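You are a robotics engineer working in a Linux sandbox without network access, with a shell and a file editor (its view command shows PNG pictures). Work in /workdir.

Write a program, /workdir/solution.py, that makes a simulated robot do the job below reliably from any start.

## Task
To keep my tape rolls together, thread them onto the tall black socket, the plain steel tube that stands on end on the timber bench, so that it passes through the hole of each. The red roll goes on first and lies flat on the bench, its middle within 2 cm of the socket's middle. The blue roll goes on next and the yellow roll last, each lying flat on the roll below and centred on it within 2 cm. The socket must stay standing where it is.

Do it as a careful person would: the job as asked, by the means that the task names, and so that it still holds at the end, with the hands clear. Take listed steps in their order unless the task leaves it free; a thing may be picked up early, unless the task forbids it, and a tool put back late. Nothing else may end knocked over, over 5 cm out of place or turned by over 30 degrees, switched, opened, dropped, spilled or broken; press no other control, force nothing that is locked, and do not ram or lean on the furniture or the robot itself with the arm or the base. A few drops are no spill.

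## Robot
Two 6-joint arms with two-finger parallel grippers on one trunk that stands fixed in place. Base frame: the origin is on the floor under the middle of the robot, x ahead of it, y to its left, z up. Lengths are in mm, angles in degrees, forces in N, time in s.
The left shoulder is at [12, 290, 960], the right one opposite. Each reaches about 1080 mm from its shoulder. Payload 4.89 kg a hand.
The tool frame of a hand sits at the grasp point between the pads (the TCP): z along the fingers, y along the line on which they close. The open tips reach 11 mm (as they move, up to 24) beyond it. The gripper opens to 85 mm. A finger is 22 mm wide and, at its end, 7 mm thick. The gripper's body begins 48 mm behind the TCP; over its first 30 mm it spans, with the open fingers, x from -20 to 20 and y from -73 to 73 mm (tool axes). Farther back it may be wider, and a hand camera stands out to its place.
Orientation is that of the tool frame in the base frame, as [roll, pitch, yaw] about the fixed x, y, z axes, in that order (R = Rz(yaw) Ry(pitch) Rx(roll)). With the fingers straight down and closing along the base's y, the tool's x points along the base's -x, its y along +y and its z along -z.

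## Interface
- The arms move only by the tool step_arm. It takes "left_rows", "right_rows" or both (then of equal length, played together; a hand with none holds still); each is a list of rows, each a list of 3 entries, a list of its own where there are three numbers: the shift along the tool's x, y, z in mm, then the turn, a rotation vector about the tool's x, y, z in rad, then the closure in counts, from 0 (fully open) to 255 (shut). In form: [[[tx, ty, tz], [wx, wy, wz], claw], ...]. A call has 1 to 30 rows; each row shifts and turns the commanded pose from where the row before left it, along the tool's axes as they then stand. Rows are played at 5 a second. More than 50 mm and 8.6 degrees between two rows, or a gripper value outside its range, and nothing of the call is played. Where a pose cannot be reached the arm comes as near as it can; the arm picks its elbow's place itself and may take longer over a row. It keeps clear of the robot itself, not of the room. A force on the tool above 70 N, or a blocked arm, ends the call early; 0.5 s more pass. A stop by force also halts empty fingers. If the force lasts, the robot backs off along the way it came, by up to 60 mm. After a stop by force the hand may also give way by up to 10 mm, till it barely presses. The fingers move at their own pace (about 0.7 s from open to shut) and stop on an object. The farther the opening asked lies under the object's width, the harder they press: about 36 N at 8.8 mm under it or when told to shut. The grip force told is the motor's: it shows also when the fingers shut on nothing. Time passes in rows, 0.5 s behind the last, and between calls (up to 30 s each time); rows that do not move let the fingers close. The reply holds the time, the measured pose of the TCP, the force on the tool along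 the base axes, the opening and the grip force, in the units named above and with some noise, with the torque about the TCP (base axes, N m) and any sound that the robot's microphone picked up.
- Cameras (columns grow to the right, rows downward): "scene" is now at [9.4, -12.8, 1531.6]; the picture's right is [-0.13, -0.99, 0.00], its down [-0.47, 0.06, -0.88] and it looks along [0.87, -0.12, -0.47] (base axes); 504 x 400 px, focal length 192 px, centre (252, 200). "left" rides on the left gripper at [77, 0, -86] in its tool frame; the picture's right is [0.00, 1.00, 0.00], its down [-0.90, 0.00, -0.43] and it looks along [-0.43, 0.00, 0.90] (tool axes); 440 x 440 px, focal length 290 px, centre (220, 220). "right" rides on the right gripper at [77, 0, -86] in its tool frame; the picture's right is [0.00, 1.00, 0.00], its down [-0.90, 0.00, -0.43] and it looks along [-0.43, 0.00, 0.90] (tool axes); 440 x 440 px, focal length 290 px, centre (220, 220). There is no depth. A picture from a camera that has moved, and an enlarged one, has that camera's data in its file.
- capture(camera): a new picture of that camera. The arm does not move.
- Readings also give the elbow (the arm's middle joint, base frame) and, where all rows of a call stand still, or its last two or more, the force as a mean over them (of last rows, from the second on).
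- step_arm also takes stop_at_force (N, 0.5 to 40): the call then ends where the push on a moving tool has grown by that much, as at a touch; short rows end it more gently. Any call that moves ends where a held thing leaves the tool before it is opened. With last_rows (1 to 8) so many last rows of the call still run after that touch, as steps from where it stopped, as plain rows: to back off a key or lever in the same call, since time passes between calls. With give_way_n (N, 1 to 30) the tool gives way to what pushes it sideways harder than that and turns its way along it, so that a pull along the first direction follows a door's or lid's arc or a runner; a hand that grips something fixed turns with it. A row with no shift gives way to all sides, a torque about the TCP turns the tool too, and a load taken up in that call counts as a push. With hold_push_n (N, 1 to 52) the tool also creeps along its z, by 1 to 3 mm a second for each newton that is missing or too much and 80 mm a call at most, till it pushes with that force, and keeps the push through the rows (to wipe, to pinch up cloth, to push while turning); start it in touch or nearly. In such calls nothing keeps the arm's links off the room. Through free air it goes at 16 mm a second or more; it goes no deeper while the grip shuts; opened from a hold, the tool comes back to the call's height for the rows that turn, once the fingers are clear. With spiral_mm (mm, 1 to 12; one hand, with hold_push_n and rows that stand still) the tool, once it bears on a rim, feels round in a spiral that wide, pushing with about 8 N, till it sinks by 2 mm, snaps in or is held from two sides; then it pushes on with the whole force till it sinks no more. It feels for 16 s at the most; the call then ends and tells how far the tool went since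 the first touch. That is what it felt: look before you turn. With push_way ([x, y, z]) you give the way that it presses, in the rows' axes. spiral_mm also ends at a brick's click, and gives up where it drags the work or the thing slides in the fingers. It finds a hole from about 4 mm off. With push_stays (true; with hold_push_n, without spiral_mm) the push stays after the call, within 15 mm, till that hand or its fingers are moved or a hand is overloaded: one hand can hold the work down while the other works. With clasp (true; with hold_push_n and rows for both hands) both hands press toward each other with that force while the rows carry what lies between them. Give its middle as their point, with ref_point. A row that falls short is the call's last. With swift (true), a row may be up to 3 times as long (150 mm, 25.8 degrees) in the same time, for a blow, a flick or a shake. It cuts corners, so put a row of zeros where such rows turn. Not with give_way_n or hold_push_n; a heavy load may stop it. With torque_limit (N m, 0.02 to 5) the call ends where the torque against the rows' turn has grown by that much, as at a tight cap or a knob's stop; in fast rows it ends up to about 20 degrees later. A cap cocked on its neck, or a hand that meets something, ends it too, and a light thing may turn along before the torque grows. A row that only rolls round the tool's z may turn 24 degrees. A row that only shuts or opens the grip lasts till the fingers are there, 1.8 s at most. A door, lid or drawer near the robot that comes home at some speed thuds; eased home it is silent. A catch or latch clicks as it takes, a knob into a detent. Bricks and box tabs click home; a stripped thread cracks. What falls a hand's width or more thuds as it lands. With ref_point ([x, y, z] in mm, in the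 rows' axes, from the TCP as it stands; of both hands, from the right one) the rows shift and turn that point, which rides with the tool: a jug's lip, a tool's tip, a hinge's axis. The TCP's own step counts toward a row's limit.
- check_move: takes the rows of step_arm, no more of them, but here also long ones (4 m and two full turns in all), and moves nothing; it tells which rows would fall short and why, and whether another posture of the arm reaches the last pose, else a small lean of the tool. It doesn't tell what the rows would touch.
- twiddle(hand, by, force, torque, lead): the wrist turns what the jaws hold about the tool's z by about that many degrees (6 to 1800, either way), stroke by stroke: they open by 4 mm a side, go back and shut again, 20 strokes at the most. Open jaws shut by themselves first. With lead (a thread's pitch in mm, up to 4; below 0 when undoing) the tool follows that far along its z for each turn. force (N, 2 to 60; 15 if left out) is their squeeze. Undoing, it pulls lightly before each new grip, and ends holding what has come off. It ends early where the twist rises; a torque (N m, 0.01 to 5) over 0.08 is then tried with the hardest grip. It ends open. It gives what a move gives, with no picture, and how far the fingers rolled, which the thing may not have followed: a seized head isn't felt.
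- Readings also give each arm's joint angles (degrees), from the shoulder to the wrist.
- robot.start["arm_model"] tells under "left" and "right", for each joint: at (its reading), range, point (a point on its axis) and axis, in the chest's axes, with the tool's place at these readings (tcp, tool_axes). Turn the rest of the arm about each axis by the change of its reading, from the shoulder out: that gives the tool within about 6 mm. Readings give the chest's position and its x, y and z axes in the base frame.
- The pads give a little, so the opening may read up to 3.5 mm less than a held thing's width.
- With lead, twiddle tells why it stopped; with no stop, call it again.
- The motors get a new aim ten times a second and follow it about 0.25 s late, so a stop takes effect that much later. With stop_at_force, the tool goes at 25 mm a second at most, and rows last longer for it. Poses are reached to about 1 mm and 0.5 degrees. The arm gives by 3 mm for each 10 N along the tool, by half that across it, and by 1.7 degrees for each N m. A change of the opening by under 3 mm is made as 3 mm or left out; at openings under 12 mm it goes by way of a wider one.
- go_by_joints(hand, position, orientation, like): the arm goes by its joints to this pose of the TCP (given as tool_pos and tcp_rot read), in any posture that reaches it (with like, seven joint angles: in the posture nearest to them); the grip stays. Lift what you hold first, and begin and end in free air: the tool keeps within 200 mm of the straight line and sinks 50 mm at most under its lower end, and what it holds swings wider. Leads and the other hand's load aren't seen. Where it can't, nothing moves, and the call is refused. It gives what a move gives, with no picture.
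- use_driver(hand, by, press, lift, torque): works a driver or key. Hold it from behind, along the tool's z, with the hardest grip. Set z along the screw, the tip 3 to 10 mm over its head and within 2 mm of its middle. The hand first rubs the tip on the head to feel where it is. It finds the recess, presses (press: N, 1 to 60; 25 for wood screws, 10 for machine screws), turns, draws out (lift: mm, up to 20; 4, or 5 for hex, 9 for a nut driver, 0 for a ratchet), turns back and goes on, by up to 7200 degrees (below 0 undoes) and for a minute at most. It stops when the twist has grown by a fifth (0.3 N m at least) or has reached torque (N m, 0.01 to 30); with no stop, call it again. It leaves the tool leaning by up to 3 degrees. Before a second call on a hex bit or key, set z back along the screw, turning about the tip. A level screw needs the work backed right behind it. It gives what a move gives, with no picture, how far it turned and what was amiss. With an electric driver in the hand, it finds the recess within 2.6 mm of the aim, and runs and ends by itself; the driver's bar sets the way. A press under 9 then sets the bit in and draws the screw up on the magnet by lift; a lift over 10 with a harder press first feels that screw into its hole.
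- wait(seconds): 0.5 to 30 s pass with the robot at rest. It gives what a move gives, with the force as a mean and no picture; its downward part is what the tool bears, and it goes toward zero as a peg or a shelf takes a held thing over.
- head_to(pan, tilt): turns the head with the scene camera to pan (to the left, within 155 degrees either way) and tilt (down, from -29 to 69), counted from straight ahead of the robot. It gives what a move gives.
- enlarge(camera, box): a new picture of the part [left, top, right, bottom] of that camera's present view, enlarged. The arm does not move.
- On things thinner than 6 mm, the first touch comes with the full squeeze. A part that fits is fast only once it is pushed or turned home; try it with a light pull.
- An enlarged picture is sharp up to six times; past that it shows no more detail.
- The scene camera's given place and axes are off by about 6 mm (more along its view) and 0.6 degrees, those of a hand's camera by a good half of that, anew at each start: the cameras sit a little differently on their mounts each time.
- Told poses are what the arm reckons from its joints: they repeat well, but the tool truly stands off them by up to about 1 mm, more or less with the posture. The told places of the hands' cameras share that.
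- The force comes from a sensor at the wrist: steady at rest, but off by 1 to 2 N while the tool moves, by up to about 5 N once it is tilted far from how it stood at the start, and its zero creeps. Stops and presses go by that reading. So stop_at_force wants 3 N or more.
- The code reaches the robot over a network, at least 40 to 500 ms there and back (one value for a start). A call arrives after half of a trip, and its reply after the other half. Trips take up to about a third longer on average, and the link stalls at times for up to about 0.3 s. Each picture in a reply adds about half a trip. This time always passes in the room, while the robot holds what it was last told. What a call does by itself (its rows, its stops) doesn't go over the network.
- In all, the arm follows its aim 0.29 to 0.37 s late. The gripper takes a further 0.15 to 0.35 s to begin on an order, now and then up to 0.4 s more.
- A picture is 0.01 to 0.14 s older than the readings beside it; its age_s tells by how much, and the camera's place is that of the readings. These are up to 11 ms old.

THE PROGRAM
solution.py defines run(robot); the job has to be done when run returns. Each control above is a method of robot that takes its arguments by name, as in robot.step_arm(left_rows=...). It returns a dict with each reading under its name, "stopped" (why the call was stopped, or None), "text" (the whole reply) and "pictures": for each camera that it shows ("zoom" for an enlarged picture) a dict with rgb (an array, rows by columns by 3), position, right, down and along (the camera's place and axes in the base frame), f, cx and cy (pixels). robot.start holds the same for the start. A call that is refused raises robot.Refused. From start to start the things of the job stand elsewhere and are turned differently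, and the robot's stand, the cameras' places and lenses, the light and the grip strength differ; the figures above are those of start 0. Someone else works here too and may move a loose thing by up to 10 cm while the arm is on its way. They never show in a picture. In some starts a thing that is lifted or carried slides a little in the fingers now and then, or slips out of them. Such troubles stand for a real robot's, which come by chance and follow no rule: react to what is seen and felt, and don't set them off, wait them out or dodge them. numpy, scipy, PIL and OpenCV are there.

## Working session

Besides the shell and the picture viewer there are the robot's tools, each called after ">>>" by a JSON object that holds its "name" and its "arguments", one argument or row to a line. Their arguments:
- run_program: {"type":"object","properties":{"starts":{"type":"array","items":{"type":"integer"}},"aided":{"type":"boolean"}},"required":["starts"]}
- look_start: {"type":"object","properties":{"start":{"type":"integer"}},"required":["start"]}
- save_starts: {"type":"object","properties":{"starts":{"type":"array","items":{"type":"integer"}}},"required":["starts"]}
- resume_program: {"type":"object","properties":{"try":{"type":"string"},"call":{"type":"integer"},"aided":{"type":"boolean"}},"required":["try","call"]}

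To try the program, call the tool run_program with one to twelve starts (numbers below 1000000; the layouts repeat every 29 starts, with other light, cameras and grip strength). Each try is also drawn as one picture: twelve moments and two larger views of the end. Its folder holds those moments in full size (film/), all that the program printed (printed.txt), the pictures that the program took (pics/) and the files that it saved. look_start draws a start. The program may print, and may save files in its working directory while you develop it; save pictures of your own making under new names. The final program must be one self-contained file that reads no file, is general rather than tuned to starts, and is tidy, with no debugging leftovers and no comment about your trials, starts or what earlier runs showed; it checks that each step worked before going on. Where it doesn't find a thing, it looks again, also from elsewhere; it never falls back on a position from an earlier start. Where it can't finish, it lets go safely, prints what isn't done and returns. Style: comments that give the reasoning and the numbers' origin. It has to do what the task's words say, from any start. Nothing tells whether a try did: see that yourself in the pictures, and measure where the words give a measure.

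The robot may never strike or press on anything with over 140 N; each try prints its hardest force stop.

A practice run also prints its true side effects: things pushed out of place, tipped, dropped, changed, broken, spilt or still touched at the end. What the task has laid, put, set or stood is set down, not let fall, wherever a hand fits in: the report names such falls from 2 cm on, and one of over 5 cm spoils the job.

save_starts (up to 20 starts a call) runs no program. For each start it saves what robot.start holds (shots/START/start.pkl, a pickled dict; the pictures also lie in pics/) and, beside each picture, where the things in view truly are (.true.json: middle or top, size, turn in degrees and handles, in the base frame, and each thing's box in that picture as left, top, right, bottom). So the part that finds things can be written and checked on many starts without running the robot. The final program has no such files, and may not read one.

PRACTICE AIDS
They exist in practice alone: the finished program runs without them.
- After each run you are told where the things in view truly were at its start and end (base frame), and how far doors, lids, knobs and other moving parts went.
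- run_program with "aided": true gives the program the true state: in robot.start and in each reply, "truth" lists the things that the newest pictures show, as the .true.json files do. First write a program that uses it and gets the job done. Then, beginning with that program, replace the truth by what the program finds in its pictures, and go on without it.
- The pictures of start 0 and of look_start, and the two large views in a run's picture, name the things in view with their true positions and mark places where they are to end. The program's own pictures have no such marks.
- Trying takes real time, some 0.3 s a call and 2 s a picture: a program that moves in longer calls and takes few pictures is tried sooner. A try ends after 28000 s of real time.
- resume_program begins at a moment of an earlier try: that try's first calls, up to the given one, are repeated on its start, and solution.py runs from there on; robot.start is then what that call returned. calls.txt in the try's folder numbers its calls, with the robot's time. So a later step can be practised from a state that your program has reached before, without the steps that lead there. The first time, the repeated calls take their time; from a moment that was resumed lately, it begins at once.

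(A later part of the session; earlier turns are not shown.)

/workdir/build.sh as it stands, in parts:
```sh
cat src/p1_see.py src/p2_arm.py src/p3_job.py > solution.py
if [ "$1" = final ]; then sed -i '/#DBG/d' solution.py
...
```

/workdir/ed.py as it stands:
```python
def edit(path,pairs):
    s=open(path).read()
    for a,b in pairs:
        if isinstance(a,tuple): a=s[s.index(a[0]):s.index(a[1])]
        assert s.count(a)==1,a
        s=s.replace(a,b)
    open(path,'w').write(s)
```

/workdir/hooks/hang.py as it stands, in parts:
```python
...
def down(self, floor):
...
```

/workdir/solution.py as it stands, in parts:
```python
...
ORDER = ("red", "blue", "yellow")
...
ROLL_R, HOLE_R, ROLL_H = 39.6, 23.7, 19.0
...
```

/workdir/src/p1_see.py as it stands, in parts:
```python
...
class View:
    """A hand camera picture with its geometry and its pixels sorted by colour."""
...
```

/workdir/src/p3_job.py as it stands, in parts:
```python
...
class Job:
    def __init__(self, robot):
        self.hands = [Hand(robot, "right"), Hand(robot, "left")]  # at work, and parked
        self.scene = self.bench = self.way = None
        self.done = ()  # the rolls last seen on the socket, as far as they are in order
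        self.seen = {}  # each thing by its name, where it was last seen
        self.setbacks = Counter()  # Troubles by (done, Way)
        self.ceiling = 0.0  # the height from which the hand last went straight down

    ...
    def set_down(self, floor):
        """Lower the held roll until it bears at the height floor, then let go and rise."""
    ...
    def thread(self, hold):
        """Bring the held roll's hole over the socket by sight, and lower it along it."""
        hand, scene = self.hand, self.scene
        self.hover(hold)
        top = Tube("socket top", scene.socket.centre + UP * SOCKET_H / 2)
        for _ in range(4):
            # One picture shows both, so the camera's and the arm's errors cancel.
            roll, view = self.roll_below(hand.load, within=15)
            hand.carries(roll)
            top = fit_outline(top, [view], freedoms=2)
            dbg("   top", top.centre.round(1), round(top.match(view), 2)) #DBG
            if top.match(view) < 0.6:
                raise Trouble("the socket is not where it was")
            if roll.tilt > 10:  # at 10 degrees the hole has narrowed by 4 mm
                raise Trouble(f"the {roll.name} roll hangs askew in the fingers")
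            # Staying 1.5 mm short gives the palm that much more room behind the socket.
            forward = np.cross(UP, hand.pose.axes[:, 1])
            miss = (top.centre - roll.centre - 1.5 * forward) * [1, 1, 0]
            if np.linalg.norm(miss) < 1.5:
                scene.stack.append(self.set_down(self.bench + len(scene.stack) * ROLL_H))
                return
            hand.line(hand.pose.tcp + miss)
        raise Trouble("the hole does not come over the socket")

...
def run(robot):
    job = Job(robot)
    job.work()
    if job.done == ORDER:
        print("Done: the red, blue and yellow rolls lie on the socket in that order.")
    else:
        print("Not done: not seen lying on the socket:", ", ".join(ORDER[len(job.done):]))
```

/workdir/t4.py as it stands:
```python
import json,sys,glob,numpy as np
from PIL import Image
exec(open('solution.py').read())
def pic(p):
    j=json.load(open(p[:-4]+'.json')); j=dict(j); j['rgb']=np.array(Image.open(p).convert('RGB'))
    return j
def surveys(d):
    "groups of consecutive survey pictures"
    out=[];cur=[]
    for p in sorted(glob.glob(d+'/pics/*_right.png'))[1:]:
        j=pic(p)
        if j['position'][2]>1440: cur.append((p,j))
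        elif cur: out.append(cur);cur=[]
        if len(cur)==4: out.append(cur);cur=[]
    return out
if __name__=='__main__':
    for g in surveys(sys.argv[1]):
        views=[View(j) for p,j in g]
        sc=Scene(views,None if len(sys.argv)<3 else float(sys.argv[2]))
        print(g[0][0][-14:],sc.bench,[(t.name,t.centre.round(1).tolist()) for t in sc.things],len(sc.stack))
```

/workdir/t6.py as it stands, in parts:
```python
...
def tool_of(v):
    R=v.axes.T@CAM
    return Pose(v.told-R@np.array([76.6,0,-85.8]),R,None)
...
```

>>> {"name": "run_program", "arguments": {
  "starts": [45,46,47,48,49,50,51,52,53,54]
}}

```text
start 45: the program ran to its end; ended at 222 s after 101 calls; force stops 0; side effects: none; picture: runs/024_start45/film.png
truly, at the start (base frame, mm): tape roll middle [673.0, 236.0, 1080.0], turned 37.0 degrees; tape roll middle [773.0, -194.0, 1080.0], turned -61.0 degrees; tape roll middle [649.0, 115.0, 1080.0], turned 97.0 degrees; impact socket middle [897.0, 8.0, 1107.0], turned -90.0 degrees; shop rag middle [644.0, -150.0, 1071.0], its own corners [[591.0, -51.0, 1071.0], [599.0, -250.0, 1071.0], [604.0, -252.0, 1073.0], [592.0, -54.0, 1074.0]], 52% lying open; polish tin middle [670.0, 360.0, 1130.0], turned -90.0 degrees
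truly, at the end (base frame, mm): tape roll middle [895.0, 8.0, 1079.0], turned 46.0 degrees; tape roll middle [895.0, 7.0, 1099.0], turned -44.0 degrees; tape roll middle [895.0, 7.0, 1118.0], turned 82.0 degrees; impact socket middle [897.0, 8.0, 1107.0], turned -90.0 degrees; hardware pack middle [720.0, -350.0, 1125.0], turned -76.0 degrees; shop rag middle [644.0, -150.0, 1071.0], its own corners [[591.0, -51.0, 1071.0], [599.0, -250.0, 1071.0], [604.0, -252.0, 1073.0], [592.0, -54.0, 1074.0]], 52% lying open; funnel middle [670.0, 650.0, 1140.0], turned -90.0 degrees; tackle box lid latch middle [783.0, 650.0, 1295.0], turned to 0.0 degrees (shut 0.0, open 70.0); wax tin middle [680.0, 520.0, 1135.0], turned -90.0 degrees; tape roll middle [823.0, -550.0, 1203.0], turned -90.0 degrees; clamp middle [900.0, -285.0, 1195.0], turned -90.0 degrees; screwdriver middle [630.0, -670.0, 1085.0], turned -90.0 degrees
truly, parts that move: tackle box lid latch turns from 0 (shut) to 70 (open) degrees: 0 at the start, 0 to 0 on the way, 0 at the end; tackle box second drawer slides from 0 (shut) to 134 (open) mm: 0 at the start, 0 to 0 on the way, 0 at the end; tackle box top drawer slides from 0 (shut) to 134 (open) mm: 0 at the start, 0 to 0 on the way, 0 at the end; tackle box bottom drawer slides from 0 (shut) to 134 (open) mm: 0 at the start, 0 to 0 on the way, 0 at the end; black tool case lid turns from 0 (shut) to 105 (open) degrees: -0 at the start, -0 to -0 on the way, -0 at the end
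the red roll slipped out of the fingers
Done: the red, blue and yellow rolls lie on the socket in that order.

start 46: the program ran to its end; ended at 171 s after 85 calls; force stops 0; side effects: none; picture: runs/024_start46/film.png
truly, at the start (base frame, mm): tape roll middle [681.0, 121.0, 1080.0], turned 15.0 degrees; timber bench middle part top [810.0, 540.0, 1070.0], turned -90.0 degrees; tape roll middle [804.0, -167.0, 1080.0], turned 62.0 degrees; tape roll middle [650.0, -25.0, 1080.0], turned -170.0 degrees; impact socket middle [834.0, -9.0, 1107.0], turned -90.0 degrees; funnel middle [670.0, 600.0, 1140.0], turned -90.0 degrees; shop rag middle [644.0, -200.0, 1071.0], its own corners [[591.0, -101.0, 1071.0], [599.0, -300.0, 1071.0], [604.0, -302.0, 1073.0], [592.0, -104.0, 1074.0]], 52% lying open; wax tin middle [680.0, 470.0, 1135.0], turned -90.0 degrees; flashlight middle [683.0, 720.0, 1088.0], turned -90.0 degrees; screwdriver middle [630.0, 790.0, 1084.0], turned -90.0 degrees; tackle box lid latch middle [783.0, 600.0, 1295.0], turned to 0.0 degrees (shut 0.0, open 70.0)
truly, at the end (base frame, mm): tape roll middle [833.0, -9.0, 1080.0], turned 6.0 degrees; timber bench middle part top [810.0, 540.0, 1070.0], turned -90.0 degrees; tape roll middle [832.0, -10.0, 1099.0], turned 72.0 degrees; tape roll middle [832.0, -8.0, 1118.0], turned -174.0 degrees; impact socket middle [834.0, -9.0, 1107.0], turned -90.0 degrees; shop rag middle [644.0, -200.0, 1071.0], its own corners [[591.0, -101.0, 1071.0], [599.0, -300.0, 1071.0], [604.0, -302.0, 1073.0], [592.0, -104.0, 1074.0]], 52% lying open; hardware pack middle [720.0, -400.0, 1125.0], turned -76.0 degrees; screwdriver middle [630.0, 790.0, 1084.0], turned -90.0 degrees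; funnel middle [670.0, 600.0, 1140.0], turned -90.0 degrees; flashlight middle [683.0, 720.0, 1088.0], turned -90.0 degrees; tackle box lid latch middle [783.0, 600.0, 1295.0], turned to 0.0 degrees (shut 0.0, open 70.0); wax tin middle [680.0, 470.0, 1135.0], turned -90.0 degrees; clamp middle [900.0, -335.0, 1195.0], turned -90.0 degrees
truly, parts that move: tackle box lid latch turns from 0 (shut) to 70 (open) degrees: 0 at the start, 0 to 0 on the way, 0 at the end; black tool case lid turns from 0 (shut) to 105 (open) degrees: -0 at the start, -0 to -0 on the way, -0 at the end
Done: the red, blue and yellow rolls lie on the socket in that order.

start 47: the program ran to its end; ended at 187 s after 85 calls; force stops 0; side effects: none; picture: runs/024_start47/film.png
truly, at the start (base frame, mm): tape roll middle [751.0, 239.0, 1080.0], turned 33.0 degrees; tape roll middle [776.0, -111.0, 1079.0], turned -86.0 degrees; tape roll middle [661.0, 32.0, 1080.0], turned 132.0 degrees; impact socket middle [841.0, 33.0, 1107.0], turned -90.0 degrees; shop rag middle [644.0, -150.0, 1071.0], its own corners [[591.0, -51.0, 1071.0], [599.0, -250.0, 1071.0], [604.0, -252.0, 1073.0], [592.0, -54.0, 1074.0]], 52% lying open; polish tin middle [670.0, 360.0, 1130.0], turned -90.0 degrees
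truly, at the end (base frame, mm): tape roll middle [838.0, 34.0, 1080.0], turned 17.0 degrees; tape roll middle [839.0, 34.0, 1099.0], turned -81.0 degrees; tape roll middle [840.0, 34.0, 1118.0], turned 122.0 degrees; impact socket middle [841.0, 33.0, 1107.0], turned -90.0 degrees; hardware pack middle [720.0, -350.0, 1125.0], turned -76.0 degrees; shop rag middle [644.0, -150.0, 1071.0], its own corners [[591.0, -51.0, 1071.0], [599.0, -250.0, 1071.0], [604.0, -252.0, 1073.0], [592.0, -54.0, 1074.0]], 52% lying open; funnel middle [670.0, 650.0, 1140.0], turned -90.0 degrees; tackle box lid latch middle [783.0, 650.0, 1295.0], turned to 0.0 degrees (shut 0.0, open 70.0); wax tin middle [680.0, 520.0, 1135.0], turned -90.0 degrees; tape roll middle [823.0, -550.0, 1203.0], turned -90.0 degrees; clamp middle [900.0, -285.0, 1195.0], turned -90.0 degrees; screwdriver middle [630.0, -670.0, 1085.0], turned -90.0 degrees
truly, parts that move: tackle box lid latch turns from 0 (shut) to 70 (open) degrees: 0 at the start, 0 to 0 on the way, 0 at the end; tackle box second drawer slides from 0 (shut) to 134 (open) mm: 0 at the start, 0 to 0 on the way, 0 at the end; tackle box top drawer slides from 0 (shut) to 134 (open) mm: 0 at the start, 0 to 0 on the way, 0 at the end; tackle box bottom drawer slides from 0 (shut) to 134 (open) mm: 0 at the start, 0 to 0 on the way, 0 at the end; black tool case lid turns from 0 (shut) to 105 (open) degrees: -0 at the start, -0 to -0 on the way, -0 at the end
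Done: the red, blue and yellow rolls lie on the socket in that order.

start 48: the program ran to its end; ended at 159 s after 85 calls; force stops 0; side effects: none; picture: runs/024_start48/film.png
truly, at the start (base frame, mm): tape roll middle [667.0, 159.0, 1079.0], turned -68.0 degrees; tape roll middle [767.0, -162.0, 1080.0], turned 56.0 degrees; tape roll middle [651.0, -34.0, 1080.0], turned -21.0 degrees; impact socket middle [882.0, 5.0, 1107.0], turned -90.0 degrees; shop rag middle [644.0, -200.0, 1071.0], its own corners [[591.0, -101.0, 1071.0], [599.0, -300.0, 1071.0], [604.0, -302.0, 1073.0], [592.0, -104.0, 1074.0]], 52% lying open; polish tin middle [670.0, 310.0, 1130.0], turned -90.0 degrees
truly, at the end (base frame, mm): tape roll middle [880.0, 4.0, 1080.0], turned -83.0 degrees; tape roll middle [879.0, 5.0, 1099.0], turned 66.0 degrees; tape roll middle [879.0, 5.0, 1118.0], turned -25.0 degrees; impact socket middle [882.0, 5.0, 1107.0], turned -90.0 degrees; shop rag middle [644.0, -200.0, 1071.0], its own corners [[591.0, -101.0, 1071.0], [599.0, -300.0, 1071.0], [604.0, -302.0, 1073.0], [592.0, -104.0, 1074.0]], 52% lying open; hardware pack middle [720.0, -400.0, 1125.0], turned -76.0 degrees; screwdriver middle [630.0, 790.0, 1084.0], turned -90.0 degrees; funnel middle [670.0, 600.0, 1140.0], turned -90.0 degrees; flashlight middle [683.0, 720.0, 1088.0], turned -90.0 degrees; tackle box lid latch middle [783.0, 600.0, 1295.0], turned to 0.0 degrees (shut 0.0, open 70.0); wax tin middle [680.0, 470.0, 1135.0], turned -90.0 degrees; clamp middle [900.0, -335.0, 1195.0], turned -90.0 degrees
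truly, parts that move: tackle box lid latch turns from 0 (shut) to 70 (open) degrees: 0 at the start, 0 to 0 on the way, 0 at the end; black tool case lid turns from 0 (shut) to 105 (open) degrees: -0 at the start, -0 to -0 on the way, -0 at the end
Done: the red, blue and yellow rolls lie on the socket in that order.

start 49: the program ran to its end; ended at 166 s after 85 calls; force stops 0; side effects: none; picture: runs/024_start49/film.png
truly, at the start (base frame, mm): tape roll middle [681.0, 195.0, 1080.0], turned 83.0 degrees; tape roll middle [755.0, -165.0, 1080.0], turned 83.0 degrees; tape roll middle [628.0, 26.0, 1079.0], turned 105.0 degrees; impact socket middle [870.0, 8.0, 1107.0], turned -90.0 degrees; shop rag middle [644.0, -200.0, 1071.0], its own corners [[591.0, -101.0, 1071.0], [599.0, -300.0, 1071.0], [604.0, -302.0, 1073.0], [592.0, -104.0, 1074.0]], 52% lying open; polish tin middle [670.0, 310.0, 1130.0], turned -90.0 degrees
truly, at the end (base frame, mm): tape roll middle [868.0, 8.0, 1080.0], turned 62.0 degrees; tape roll middle [869.0, 8.0, 1099.0], turned 97.0 degrees; tape roll middle [869.0, 8.0, 1118.0], turned 99.0 degrees; impact socket middle [870.0, 8.0, 1107.0], turned -90.0 degrees; shop rag middle [644.0, -200.0, 1071.0], its own corners [[591.0, -101.0, 1071.0], [599.0, -300.0, 1071.0], [604.0, -302.0, 1073.0], [592.0, -104.0, 1074.0]], 52% lying open; hardware pack middle [720.0, -400.0, 1125.0], turned -76.0 degrees; screwdriver middle [630.0, 790.0, 1084.0], turned -90.0 degrees; funnel middle [670.0, 600.0, 1140.0], turned -90.0 degrees; flashlight middle [683.0, 720.0, 1088.0], turned -90.0 degrees; tackle box lid latch middle [783.0, 600.0, 1295.0], turned to 0.0 degrees (shut 0.0, open 70.0); wax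 tin middle [680.0, 470.0, 1135.0], turned -90.0 degrees; clamp middle [900.0, -335.0, 1195.0], turned -90.0 degrees
truly, parts that move: tackle box lid latch turns from 0 (shut) to 70 (open) degrees: 0 at the start, 0 to 0 on the way, 0 at the end; tackle box top drawer slides from 0 (shut) to 134 (open) mm: 0 at the start, 0 to 0 on the way, 0 at the end; tackle box second drawer slides from 0 (shut) to 134 (open) mm: 0 at the start, 0 to 0 on the way, 0 at the end; tackle box bottom drawer slides from 0 (shut) to 134 (open) mm: 0 at the start, 0 to 0 on the way, 0 at the end; black tool case lid turns from 0 (shut) to 105 (open) degrees: -0 at the start, -0 to -0 on the way, -0 at the end
Done: the red, blue and yellow rolls lie on the socket in that order.

start 50: the program ran to its end; ended at 181 s after 96 calls; force stops 0; side effects: tape roll was dropped, not set down; picture: runs/024_start50/film.png
truly, at the start (base frame, mm): tape roll middle [685.0, 204.0, 1080.0], turned 178.0 degrees; timber bench middle part top [810.0, 540.0, 1070.0], turned -90.0 degrees; tape roll middle [751.0, -127.0, 1080.0], turned -75.0 degrees; tape roll middle [628.0, 60.0, 1080.0], turned -31.0 degrees; impact socket middle [771.0, -16.0, 1107.0], turned -90.0 degrees; funnel middle [670.0, 600.0, 1140.0], turned -90.0 degrees; shop rag middle [644.0, -200.0, 1071.0], its own corners [[591.0, -101.0, 1071.0], [599.0, -300.0, 1071.0], [604.0, -302.0, 1073.0], [592.0, -104.0, 1074.0]], 52% lying open; screwdriver middle [630.0, 790.0, 1084.0], turned -90.0 degrees; flashlight middle [682.0, 720.0, 1088.0], turned -90.0 degrees; wax tin middle [680.0, 470.0, 1135.0], turned -90.0 degrees; tackle box lid latch middle [783.0, 600.0, 1295.0], turned to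 0.0 degrees (shut 0.0, open 70.0)
truly, at the end (base frame, mm): tape roll middle [769.0, -14.0, 1080.0], turned 108.0 degrees; timber bench middle part top [810.0, 540.0, 1070.0], turned -90.0 degrees; tape roll middle [767.0, -22.0, 1099.0], turned -80.0 degrees; tape roll middle [769.0, -17.0, 1118.0], turned -45.0 degrees; impact socket middle [771.0, -16.0, 1107.0], turned -90.0 degrees; shop rag middle [644.0, -200.0, 1071.0], its own corners [[591.0, -101.0, 1071.0], [599.0, -300.0, 1071.0], [604.0, -302.0, 1073.0], [592.0, -104.0, 1074.0]], 52% lying open; hardware pack middle [720.0, -400.0, 1125.0], turned -76.0 degrees; screwdriver middle [630.0, 790.0, 1084.0], turned -90.0 degrees; funnel middle [670.0, 600.0, 1140.0], turned -90.0 degrees; flashlight middle [682.0, 720.0, 1088.0], turned -90.0 degrees; tackle box lid latch middle [783.0, 600.0, 1295.0], turned to 0.0 degrees (shut 0.0, open 70.0); wax tin middle [680.0, 470.0, 1135.0], turned -90.0 degrees; clamp middle [900.0, -335.0, 1195.0], turned -90.0 degrees
truly, parts that move: tackle box lid latch turns from 0 (shut) to 70 (open) degrees: 0 at the start, 0 to 0 on the way, 0 at the end; tackle box top drawer slides from 0 (shut) to 134 (open) mm: 0 at the start, 0 to 0 on the way, 0 at the end; tackle box second drawer slides from 0 (shut) to 134 (open) mm: 0 at the start, 0 to 0 on the way, 0 at the end; tackle box bottom drawer slides from 0 (shut) to 134 (open) mm: 0 at the start, 0 to 0 on the way, 0 at the end; black tool case lid turns from 0 (shut) to 105 (open) degrees: -0 at the start, -0 to -0 on the way, -0 at the end
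the blue roll slipped out of the fingers
the blue roll slipped out of the fingers
Done: the red, blue and yellow rolls lie on the socket in that order.

start 51: the program ran to its end; ended at 191 s after 89 calls; force stops 0; side effects: none; picture: runs/024_start51/film.png
truly, at the start (base frame, mm): tape roll middle [712.0, 216.0, 1080.0], turned 70.0 degrees; tape roll middle [753.0, -204.0, 1080.0], turned -116.0 degrees; tape roll middle [646.0, 42.0, 1080.0], turned -36.0 degrees; impact socket middle [776.0, -13.0, 1107.0], turned -90.0 degrees; shop rag middle [644.0, -200.0, 1071.0], its own corners [[591.0, -101.0, 1071.0], [599.0, -300.0, 1071.0], [604.0, -302.0, 1073.0], [592.0, -104.0, 1074.0]], 52% lying open; polish tin middle [670.0, 310.0, 1130.0], turned -90.0 degrees
truly, at the end (base frame, mm): tape roll middle [774.0, -13.0, 1080.0], turned 50.0 degrees; tape roll middle [773.0, -13.0, 1099.0], turned -105.0 degrees; tape roll middle [774.0, -13.0, 1118.0], turned -46.0 degrees; impact socket middle [776.0, -13.0, 1107.0], turned -90.0 degrees; shop rag middle [644.0, -200.0, 1071.0], its own corners [[591.0, -101.0, 1071.0], [599.0, -300.0, 1071.0], [604.0, -302.0, 1073.0], [592.0, -104.0, 1074.0]], 52% lying open; hardware pack middle [720.0, -400.0, 1125.0], turned -76.0 degrees; screwdriver middle [630.0, 790.0, 1084.0], turned -90.0 degrees; funnel middle [670.0, 600.0, 1140.0], turned -90.0 degrees; flashlight middle [683.0, 720.0, 1088.0], turned -90.0 degrees; tackle box lid latch middle [783.0, 600.0, 1295.0], turned to 0.0 degrees (shut 0.0, open 70.0); wax tin middle [680.0, 470.0, 1135.0], turned -90.0 degrees; clamp middle [900.0, -335.0, 1195.0], turned -90.0 degrees
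truly, parts that move: tackle box lid latch turns from 0 (shut) to 70 (open) degrees: 0 at the start, 0 to 0 on the way, 0 at the end; tackle box second drawer slides from 0 (shut) to 134 (open) mm: 0 at the start, 0 to 0 on the way, 0 at the end; tackle box top drawer slides from 0 (shut) to 134 (open) mm: 0 at the start, 0 to 0 on the way, 0 at the end; tackle box bottom drawer slides from 0 (shut) to 134 (open) mm: 0 at the start, 0 to 0 on the way, 0 at the end; black tool case lid turns from 0 (shut) to 105 (open) degrees: -0 at the start, -0 to -0 on the way, -0 at the end
Done: the red, blue and yellow rolls lie on the socket in that order.

start 52: the program ran to its end; ended at 239 s after 123 calls; force stops 0; side effects: none; picture: runs/024_start52/film.png
truly, at the start (base frame, mm): tape roll middle [684.0, 223.0, 1080.0], turned -119.0 degrees; tape roll middle [750.0, -95.0, 1080.0], turned 108.0 degrees; tape roll middle [668.0, 37.0, 1080.0], turned -33.0 degrees; impact socket middle [902.0, 47.0, 1107.0], turned -90.0 degrees; shop rag middle [644.0, -150.0, 1071.0], its own corners [[591.0, -51.0, 1071.0], [599.0, -250.0, 1071.0], [604.0, -252.0, 1073.0], [592.0, -54.0, 1074.0]], 52% lying open; polish tin middle [670.0, 360.0, 1130.0], turned -90.0 degrees
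truly, at the end (base frame, mm): tape roll middle [900.0, 46.0, 1080.0], turned -133.0 degrees; tape roll middle [900.0, 47.0, 1099.0], turned 113.0 degrees; tape roll middle [900.0, 46.0, 1118.0], turned -51.0 degrees; impact socket middle [902.0, 47.0, 1107.0], turned -90.0 degrees; hardware pack middle [720.0, -350.0, 1125.0], turned -76.0 degrees; shop rag middle [644.0, -150.0, 1071.0], its own corners [[591.0, -51.0, 1071.0], [599.0, -250.0, 1071.0], [604.0, -252.0, 1073.0], [592.0, -54.0, 1074.0]], 52% lying open; funnel middle [670.0, 650.0, 1140.0], turned -90.0 degrees; flashlight middle [683.0, 770.0, 1088.0], turned -90.0 degrees; screwdriver middle [630.0, 840.0, 1084.0], turned -90.0 degrees; tackle box lid latch middle [783.0, 650.0, 1295.0], turned to 0.0 degrees (shut 0.0, open 70.0); wax tin middle [680.0, 520.0, 1135.0], turned -90.0 degrees; tape roll middle [823.0, -550.0, 1203.0], turned -90.0 degrees; clamp middle [900.0, -285.0, 1195.0], turned -90.0 degrees; screwdriver middle [630.0, -670.0, 1085.0], turned -90.0 degrees
truly, parts that move: tackle box lid latch turns from 0 (shut) to 70 (open) degrees: 0 at the start, 0 to 0 on the way, 0 at the end; black tool case lid turns from 0 (shut) to 105 (open) degrees: -0 at the start, -0 to -0 on the way, -0 at the end
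the red roll slipped out of the fingers
the yellow roll slipped out of the fingers
Done: the red, blue and yellow rolls lie on the socket in that order.

start 53: the program ran to its end; ended at 156 s after 85 calls; force stops 0; side effects: none; picture: runs/024_start53/film.png
truly, at the start (base frame, mm): tape roll middle [682.0, 227.0, 1080.0], turned 102.0 degrees; tape roll middle [801.0, -66.0, 1079.0], turned 41.0 degrees; tape roll middle [660.0, 10.0, 1080.0], turned -153.0 degrees; impact socket middle [847.0, 84.0, 1107.0], turned -90.0 degrees; shop rag middle [644.0, -150.0, 1071.0], its own corners [[591.0, -51.0, 1071.0], [599.0, -250.0, 1071.0], [604.0, -252.0, 1073.0], [592.0, -54.0, 1074.0]], 52% lying open; polish tin middle [670.0, 360.0, 1130.0], turned -90.0 degrees
truly, at the end (base frame, mm): tape roll middle [844.0, 85.0, 1080.0], turned 91.0 degrees; tape roll middle [844.0, 84.0, 1099.0], turned 51.0 degrees; tape roll middle [845.0, 83.0, 1118.0], turned -152.0 degrees; impact socket middle [847.0, 84.0, 1107.0], turned -90.0 degrees; hardware pack middle [720.0, -350.0, 1125.0], turned -76.0 degrees; shop rag middle [644.0, -150.0, 1071.0], its own corners [[591.0, -51.0, 1071.0], [599.0, -250.0, 1071.0], [604.0, -252.0, 1073.0], [592.0, -54.0, 1074.0]], 52% lying open; funnel middle [670.0, 650.0, 1140.0], turned -90.0 degrees; flashlight middle [683.0, 770.0, 1088.0], turned -90.0 degrees; screwdriver middle [630.0, 840.0, 1084.0], turned -90.0 degrees; tackle box lid latch middle [783.0, 650.0, 1295.0], turned to 0.0 degrees (shut 0.0, open 70.0); wax tin middle [680.0, 520.0, 1135.0], turned -90.0 degrees; tape roll middle [823.0, -550.0, 1203.0], turned -90.0 degrees; clamp middle [900.0, -285.0, 1195.0], turned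 -90.0 degrees; screwdriver middle [630.0, -670.0, 1085.0], turned -90.0 degrees
truly, parts that move: tackle box lid latch turns from 0 (shut) to 70 (open) degrees: 0 at the start, 0 to 0 on the way, 0 at the end; black tool case lid turns from 0 (shut) to 105 (open) degrees: -0 at the start, -0 to -0 on the way, -0 at the end
Done: the red, blue and yellow rolls lie on the socket in that order.

start 54: the program ran to its end; ended at 186 s after 100 calls; force stops 0; side effects: none; picture: runs/024_start54/film.png
truly, at the start (base frame, mm): tape roll middle [726.0, 190.0, 1080.0], turned 35.0 degrees; tape roll middle [766.0, -128.0, 1080.0], turned 18.0 degrees; tape roll middle [631.0, 4.0, 1080.0], turned 5.0 degrees; impact socket middle [749.0, 5.0, 1107.0], turned -90.0 degrees; shop rag middle [644.0, -200.0, 1071.0], its own corners [[591.0, -101.0, 1071.0], [599.0, -300.0, 1071.0], [604.0, -302.0, 1073.0], [592.0, -104.0, 1074.0]], 52% lying open; polish tin middle [670.0, 310.0, 1130.0], turned -90.0 degrees
truly, at the end (base frame, mm): tape roll middle [748.0, 5.0, 1080.0], turned 13.0 degrees; tape roll middle [747.0, 6.0, 1099.0], turned 23.0 degrees; tape roll middle [746.0, 6.0, 1118.0], turned 5.0 degrees; impact socket middle [749.0, 5.0, 1107.0], turned -90.0 degrees; shop rag middle [644.0, -200.0, 1071.0], its own corners [[591.0, -101.0, 1071.0], [599.0, -300.0, 1071.0], [604.0, -302.0, 1073.0], [592.0, -104.0, 1074.0]], 52% lying open; hardware pack middle [720.0, -400.0, 1125.0], turned -76.0 degrees; screwdriver middle [630.0, 790.0, 1084.0], turned -90.0 degrees; funnel middle [670.0, 600.0, 1140.0], turned -90.0 degrees; flashlight middle [683.0, 720.0, 1088.0], turned -90.0 degrees; tackle box lid latch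 middle [783.0, 600.0, 1295.0], turned to 0.0 degrees (shut 0.0, open 70.0); wax tin middle [680.0, 470.0, 1135.0], turned -90.0 degrees; clamp middle [900.0, -335.0, 1195.0], turned -90.0 degrees
truly, parts that move: tackle box lid latch turns from 0 (shut) to 70 (open) degrees: 0 at the start, 0 to 0 on the way, 0 at the end; tackle box top drawer slides from 0 (shut) to 134 (open) mm: 0 at the start, 0 to 0 on the way, 0 at the end; tackle box second drawer slides from 0 (shut) to 134 (open) mm: 0 at the start, 0 to 0 on the way, 0 at the end; tackle box bottom drawer slides from 0 (shut) to 134 (open) mm: 0 at the start, 0 to 0 on the way, 0 at the end; black tool case lid turns from 0 (shut) to 105 (open) degrees: -0 at the start, -0 to -0 on the way, -0 at the end
the red roll slipped out of the fingers
Done: the red, blue and yellow rolls lie on the socket in that order.
```

```bash
cd /workdir && cat runs/024_start50/printed.txt; sed -n 30,72p runs/024_start50/calls.txt | tr '\n' ';'; echo; python3 - <<'EOF'
import json,glob,numpy as np
from t6 import tool_of, View, pic
for p in sorted(glob.glob('runs/024_start50/pics/*_right.png'))[13:30]:
    j=pic(p); v=View.__new__(View); v.axes=np.array([j['right'],j['down'],j['along']]); v.told=np.array(j['position'])
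    print(p[-13:],tool_of(v).tcp.round())
EOF
```

```text
the blue roll slipped out of the fingers
the blue roll slipped out of the fingers
Done: the red, blue and yellow rolls lie on the socket in that order.
30 58.6 s capture;31 60.8 s step_arm;32 60.9 s capture;33 63.2 s step_arm;34 63.3 s capture;35 70.8 s step_arm;36 70.8 s capture;37 75.1 s step_arm;38 75.1 s capture;39 76.6 s step_arm;40 78.8 s step_arm;41 80.9 s step_arm;42 81.0 s capture;43 83.2 s step_arm;44 85.2 s step_arm;45 86.5 s step_arm;46 89.4 s step_arm;47 89.5 s capture;48 91.8 s step_arm;49 91.9 s capture;50 94.0 s step_arm;51 94.1 s capture;52 96.5 s step_arm;53 96.5 s capture;54 104.0 s step_arm;55 104.0 s capture;56 108.3 s step_arm;57 108.4 s capture;58 109.8 s step_arm;59 112.1 s step_arm;60 114.3 s step_arm;61 114.4 s capture;62 117.1 s step_arm;63 119.0 s step_arm;64 121.3 s step_arm;65 124.8 s step_arm;66 124.9 s capture;67 127.2 s step_arm;68 127.3 s capture;69 129.4 s step_arm;70 129.5 s capture;71 131.8 s step_arm;72 131.9 s capture;
040_right.png [ 500.   90. 1350.]
043_right.png [ 500.  280. 1350.]
046_right.png [ 747. -128. 1195.]
048_right.png [ 748. -127. 1125.]
053_right.png [ 747. -128. 1089.]
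060_right.png [ 500. -290. 1350.]
062_right.png [ 500. -100. 1350.]
064_right.png [ 500.   90. 1350.]
067_right.png [ 500.  280. 1350.]
070_right.png [ 750. -123. 1195.]
072_right.png [ 749. -123. 1125.]
077_right.png [ 748. -123. 1089.]
084_right.png [ 501. -290. 1350.]
086_right.png [ 501. -100. 1349.]
088_right.png [ 500.   90. 1351.]
091_right.png [ 501.  280. 1350.]
094_right.png [ 625.   60. 1195.]
```

View /workdir/runs/024_start50/film.png

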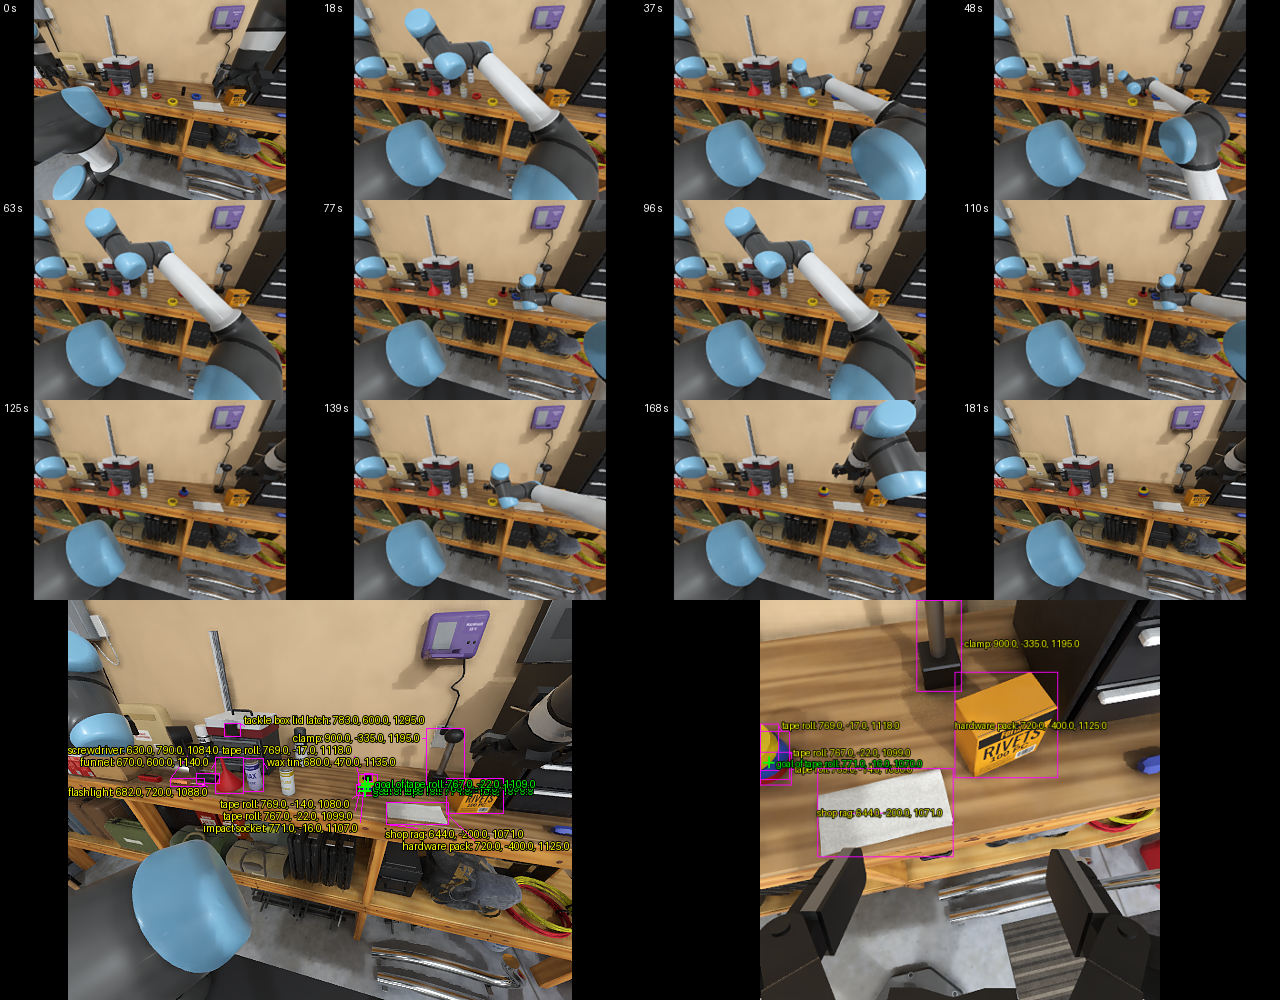

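```bash
cd /workdir && python3 - <<'EOF'
from ed import edit
edit('src/p3_job.py',[
("        self.seen = {}  # each thing by its name, where it was last seen\n",
 "        self.lowered = set()  # the rolls that a hand has set down on the socket\n        self.seen = {}  # each thing by its name, where it was last seen\n"),
("                scene.stack.append(self.set_down(self.bench + len(scene.stack) * ROLL_H))\n",
 "                scene.stack.append(self.set_down(self.bench + len(scene.stack) * ROLL_H))\n                self.lowered.add(roll.name)\n"),
('''    if job.done == ORDER:
        print("Done: the red, blue and yellow rolls lie on the socket in that order.")
    else:
''','''    for name in job.done:
        if name not in job.lowered:
            print(f"Not as asked: the {name} roll got onto the socket without being set down.")
    if job.done == ORDER:
        print("The red, blue and yellow rolls lie on the socket in that order.")
    else:
'''),
])
EOF
sh build.sh final; grep -c -i "dbg\|HOOK" solution.py; tail -14 solution.py; md5sum solution.py
```

```text
0
        with attempt():
            self.withdraw()


def run(robot):
    job = Job(robot)
    job.work()
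    for name in job.done:
        if name not in job.lowered:
            print(f"Not as asked: the {name} roll got onto the socket without being set down.")
    if job.done == ORDER:
        print("The red, blue and yellow rolls lie on the socket in that order.")
    else:
        print("Not done: not seen lying on the socket:", ", ".join(ORDER[len(job.done):]))
896e36bf6d5aba7645fcf22acaa3ce31  solution.py
```

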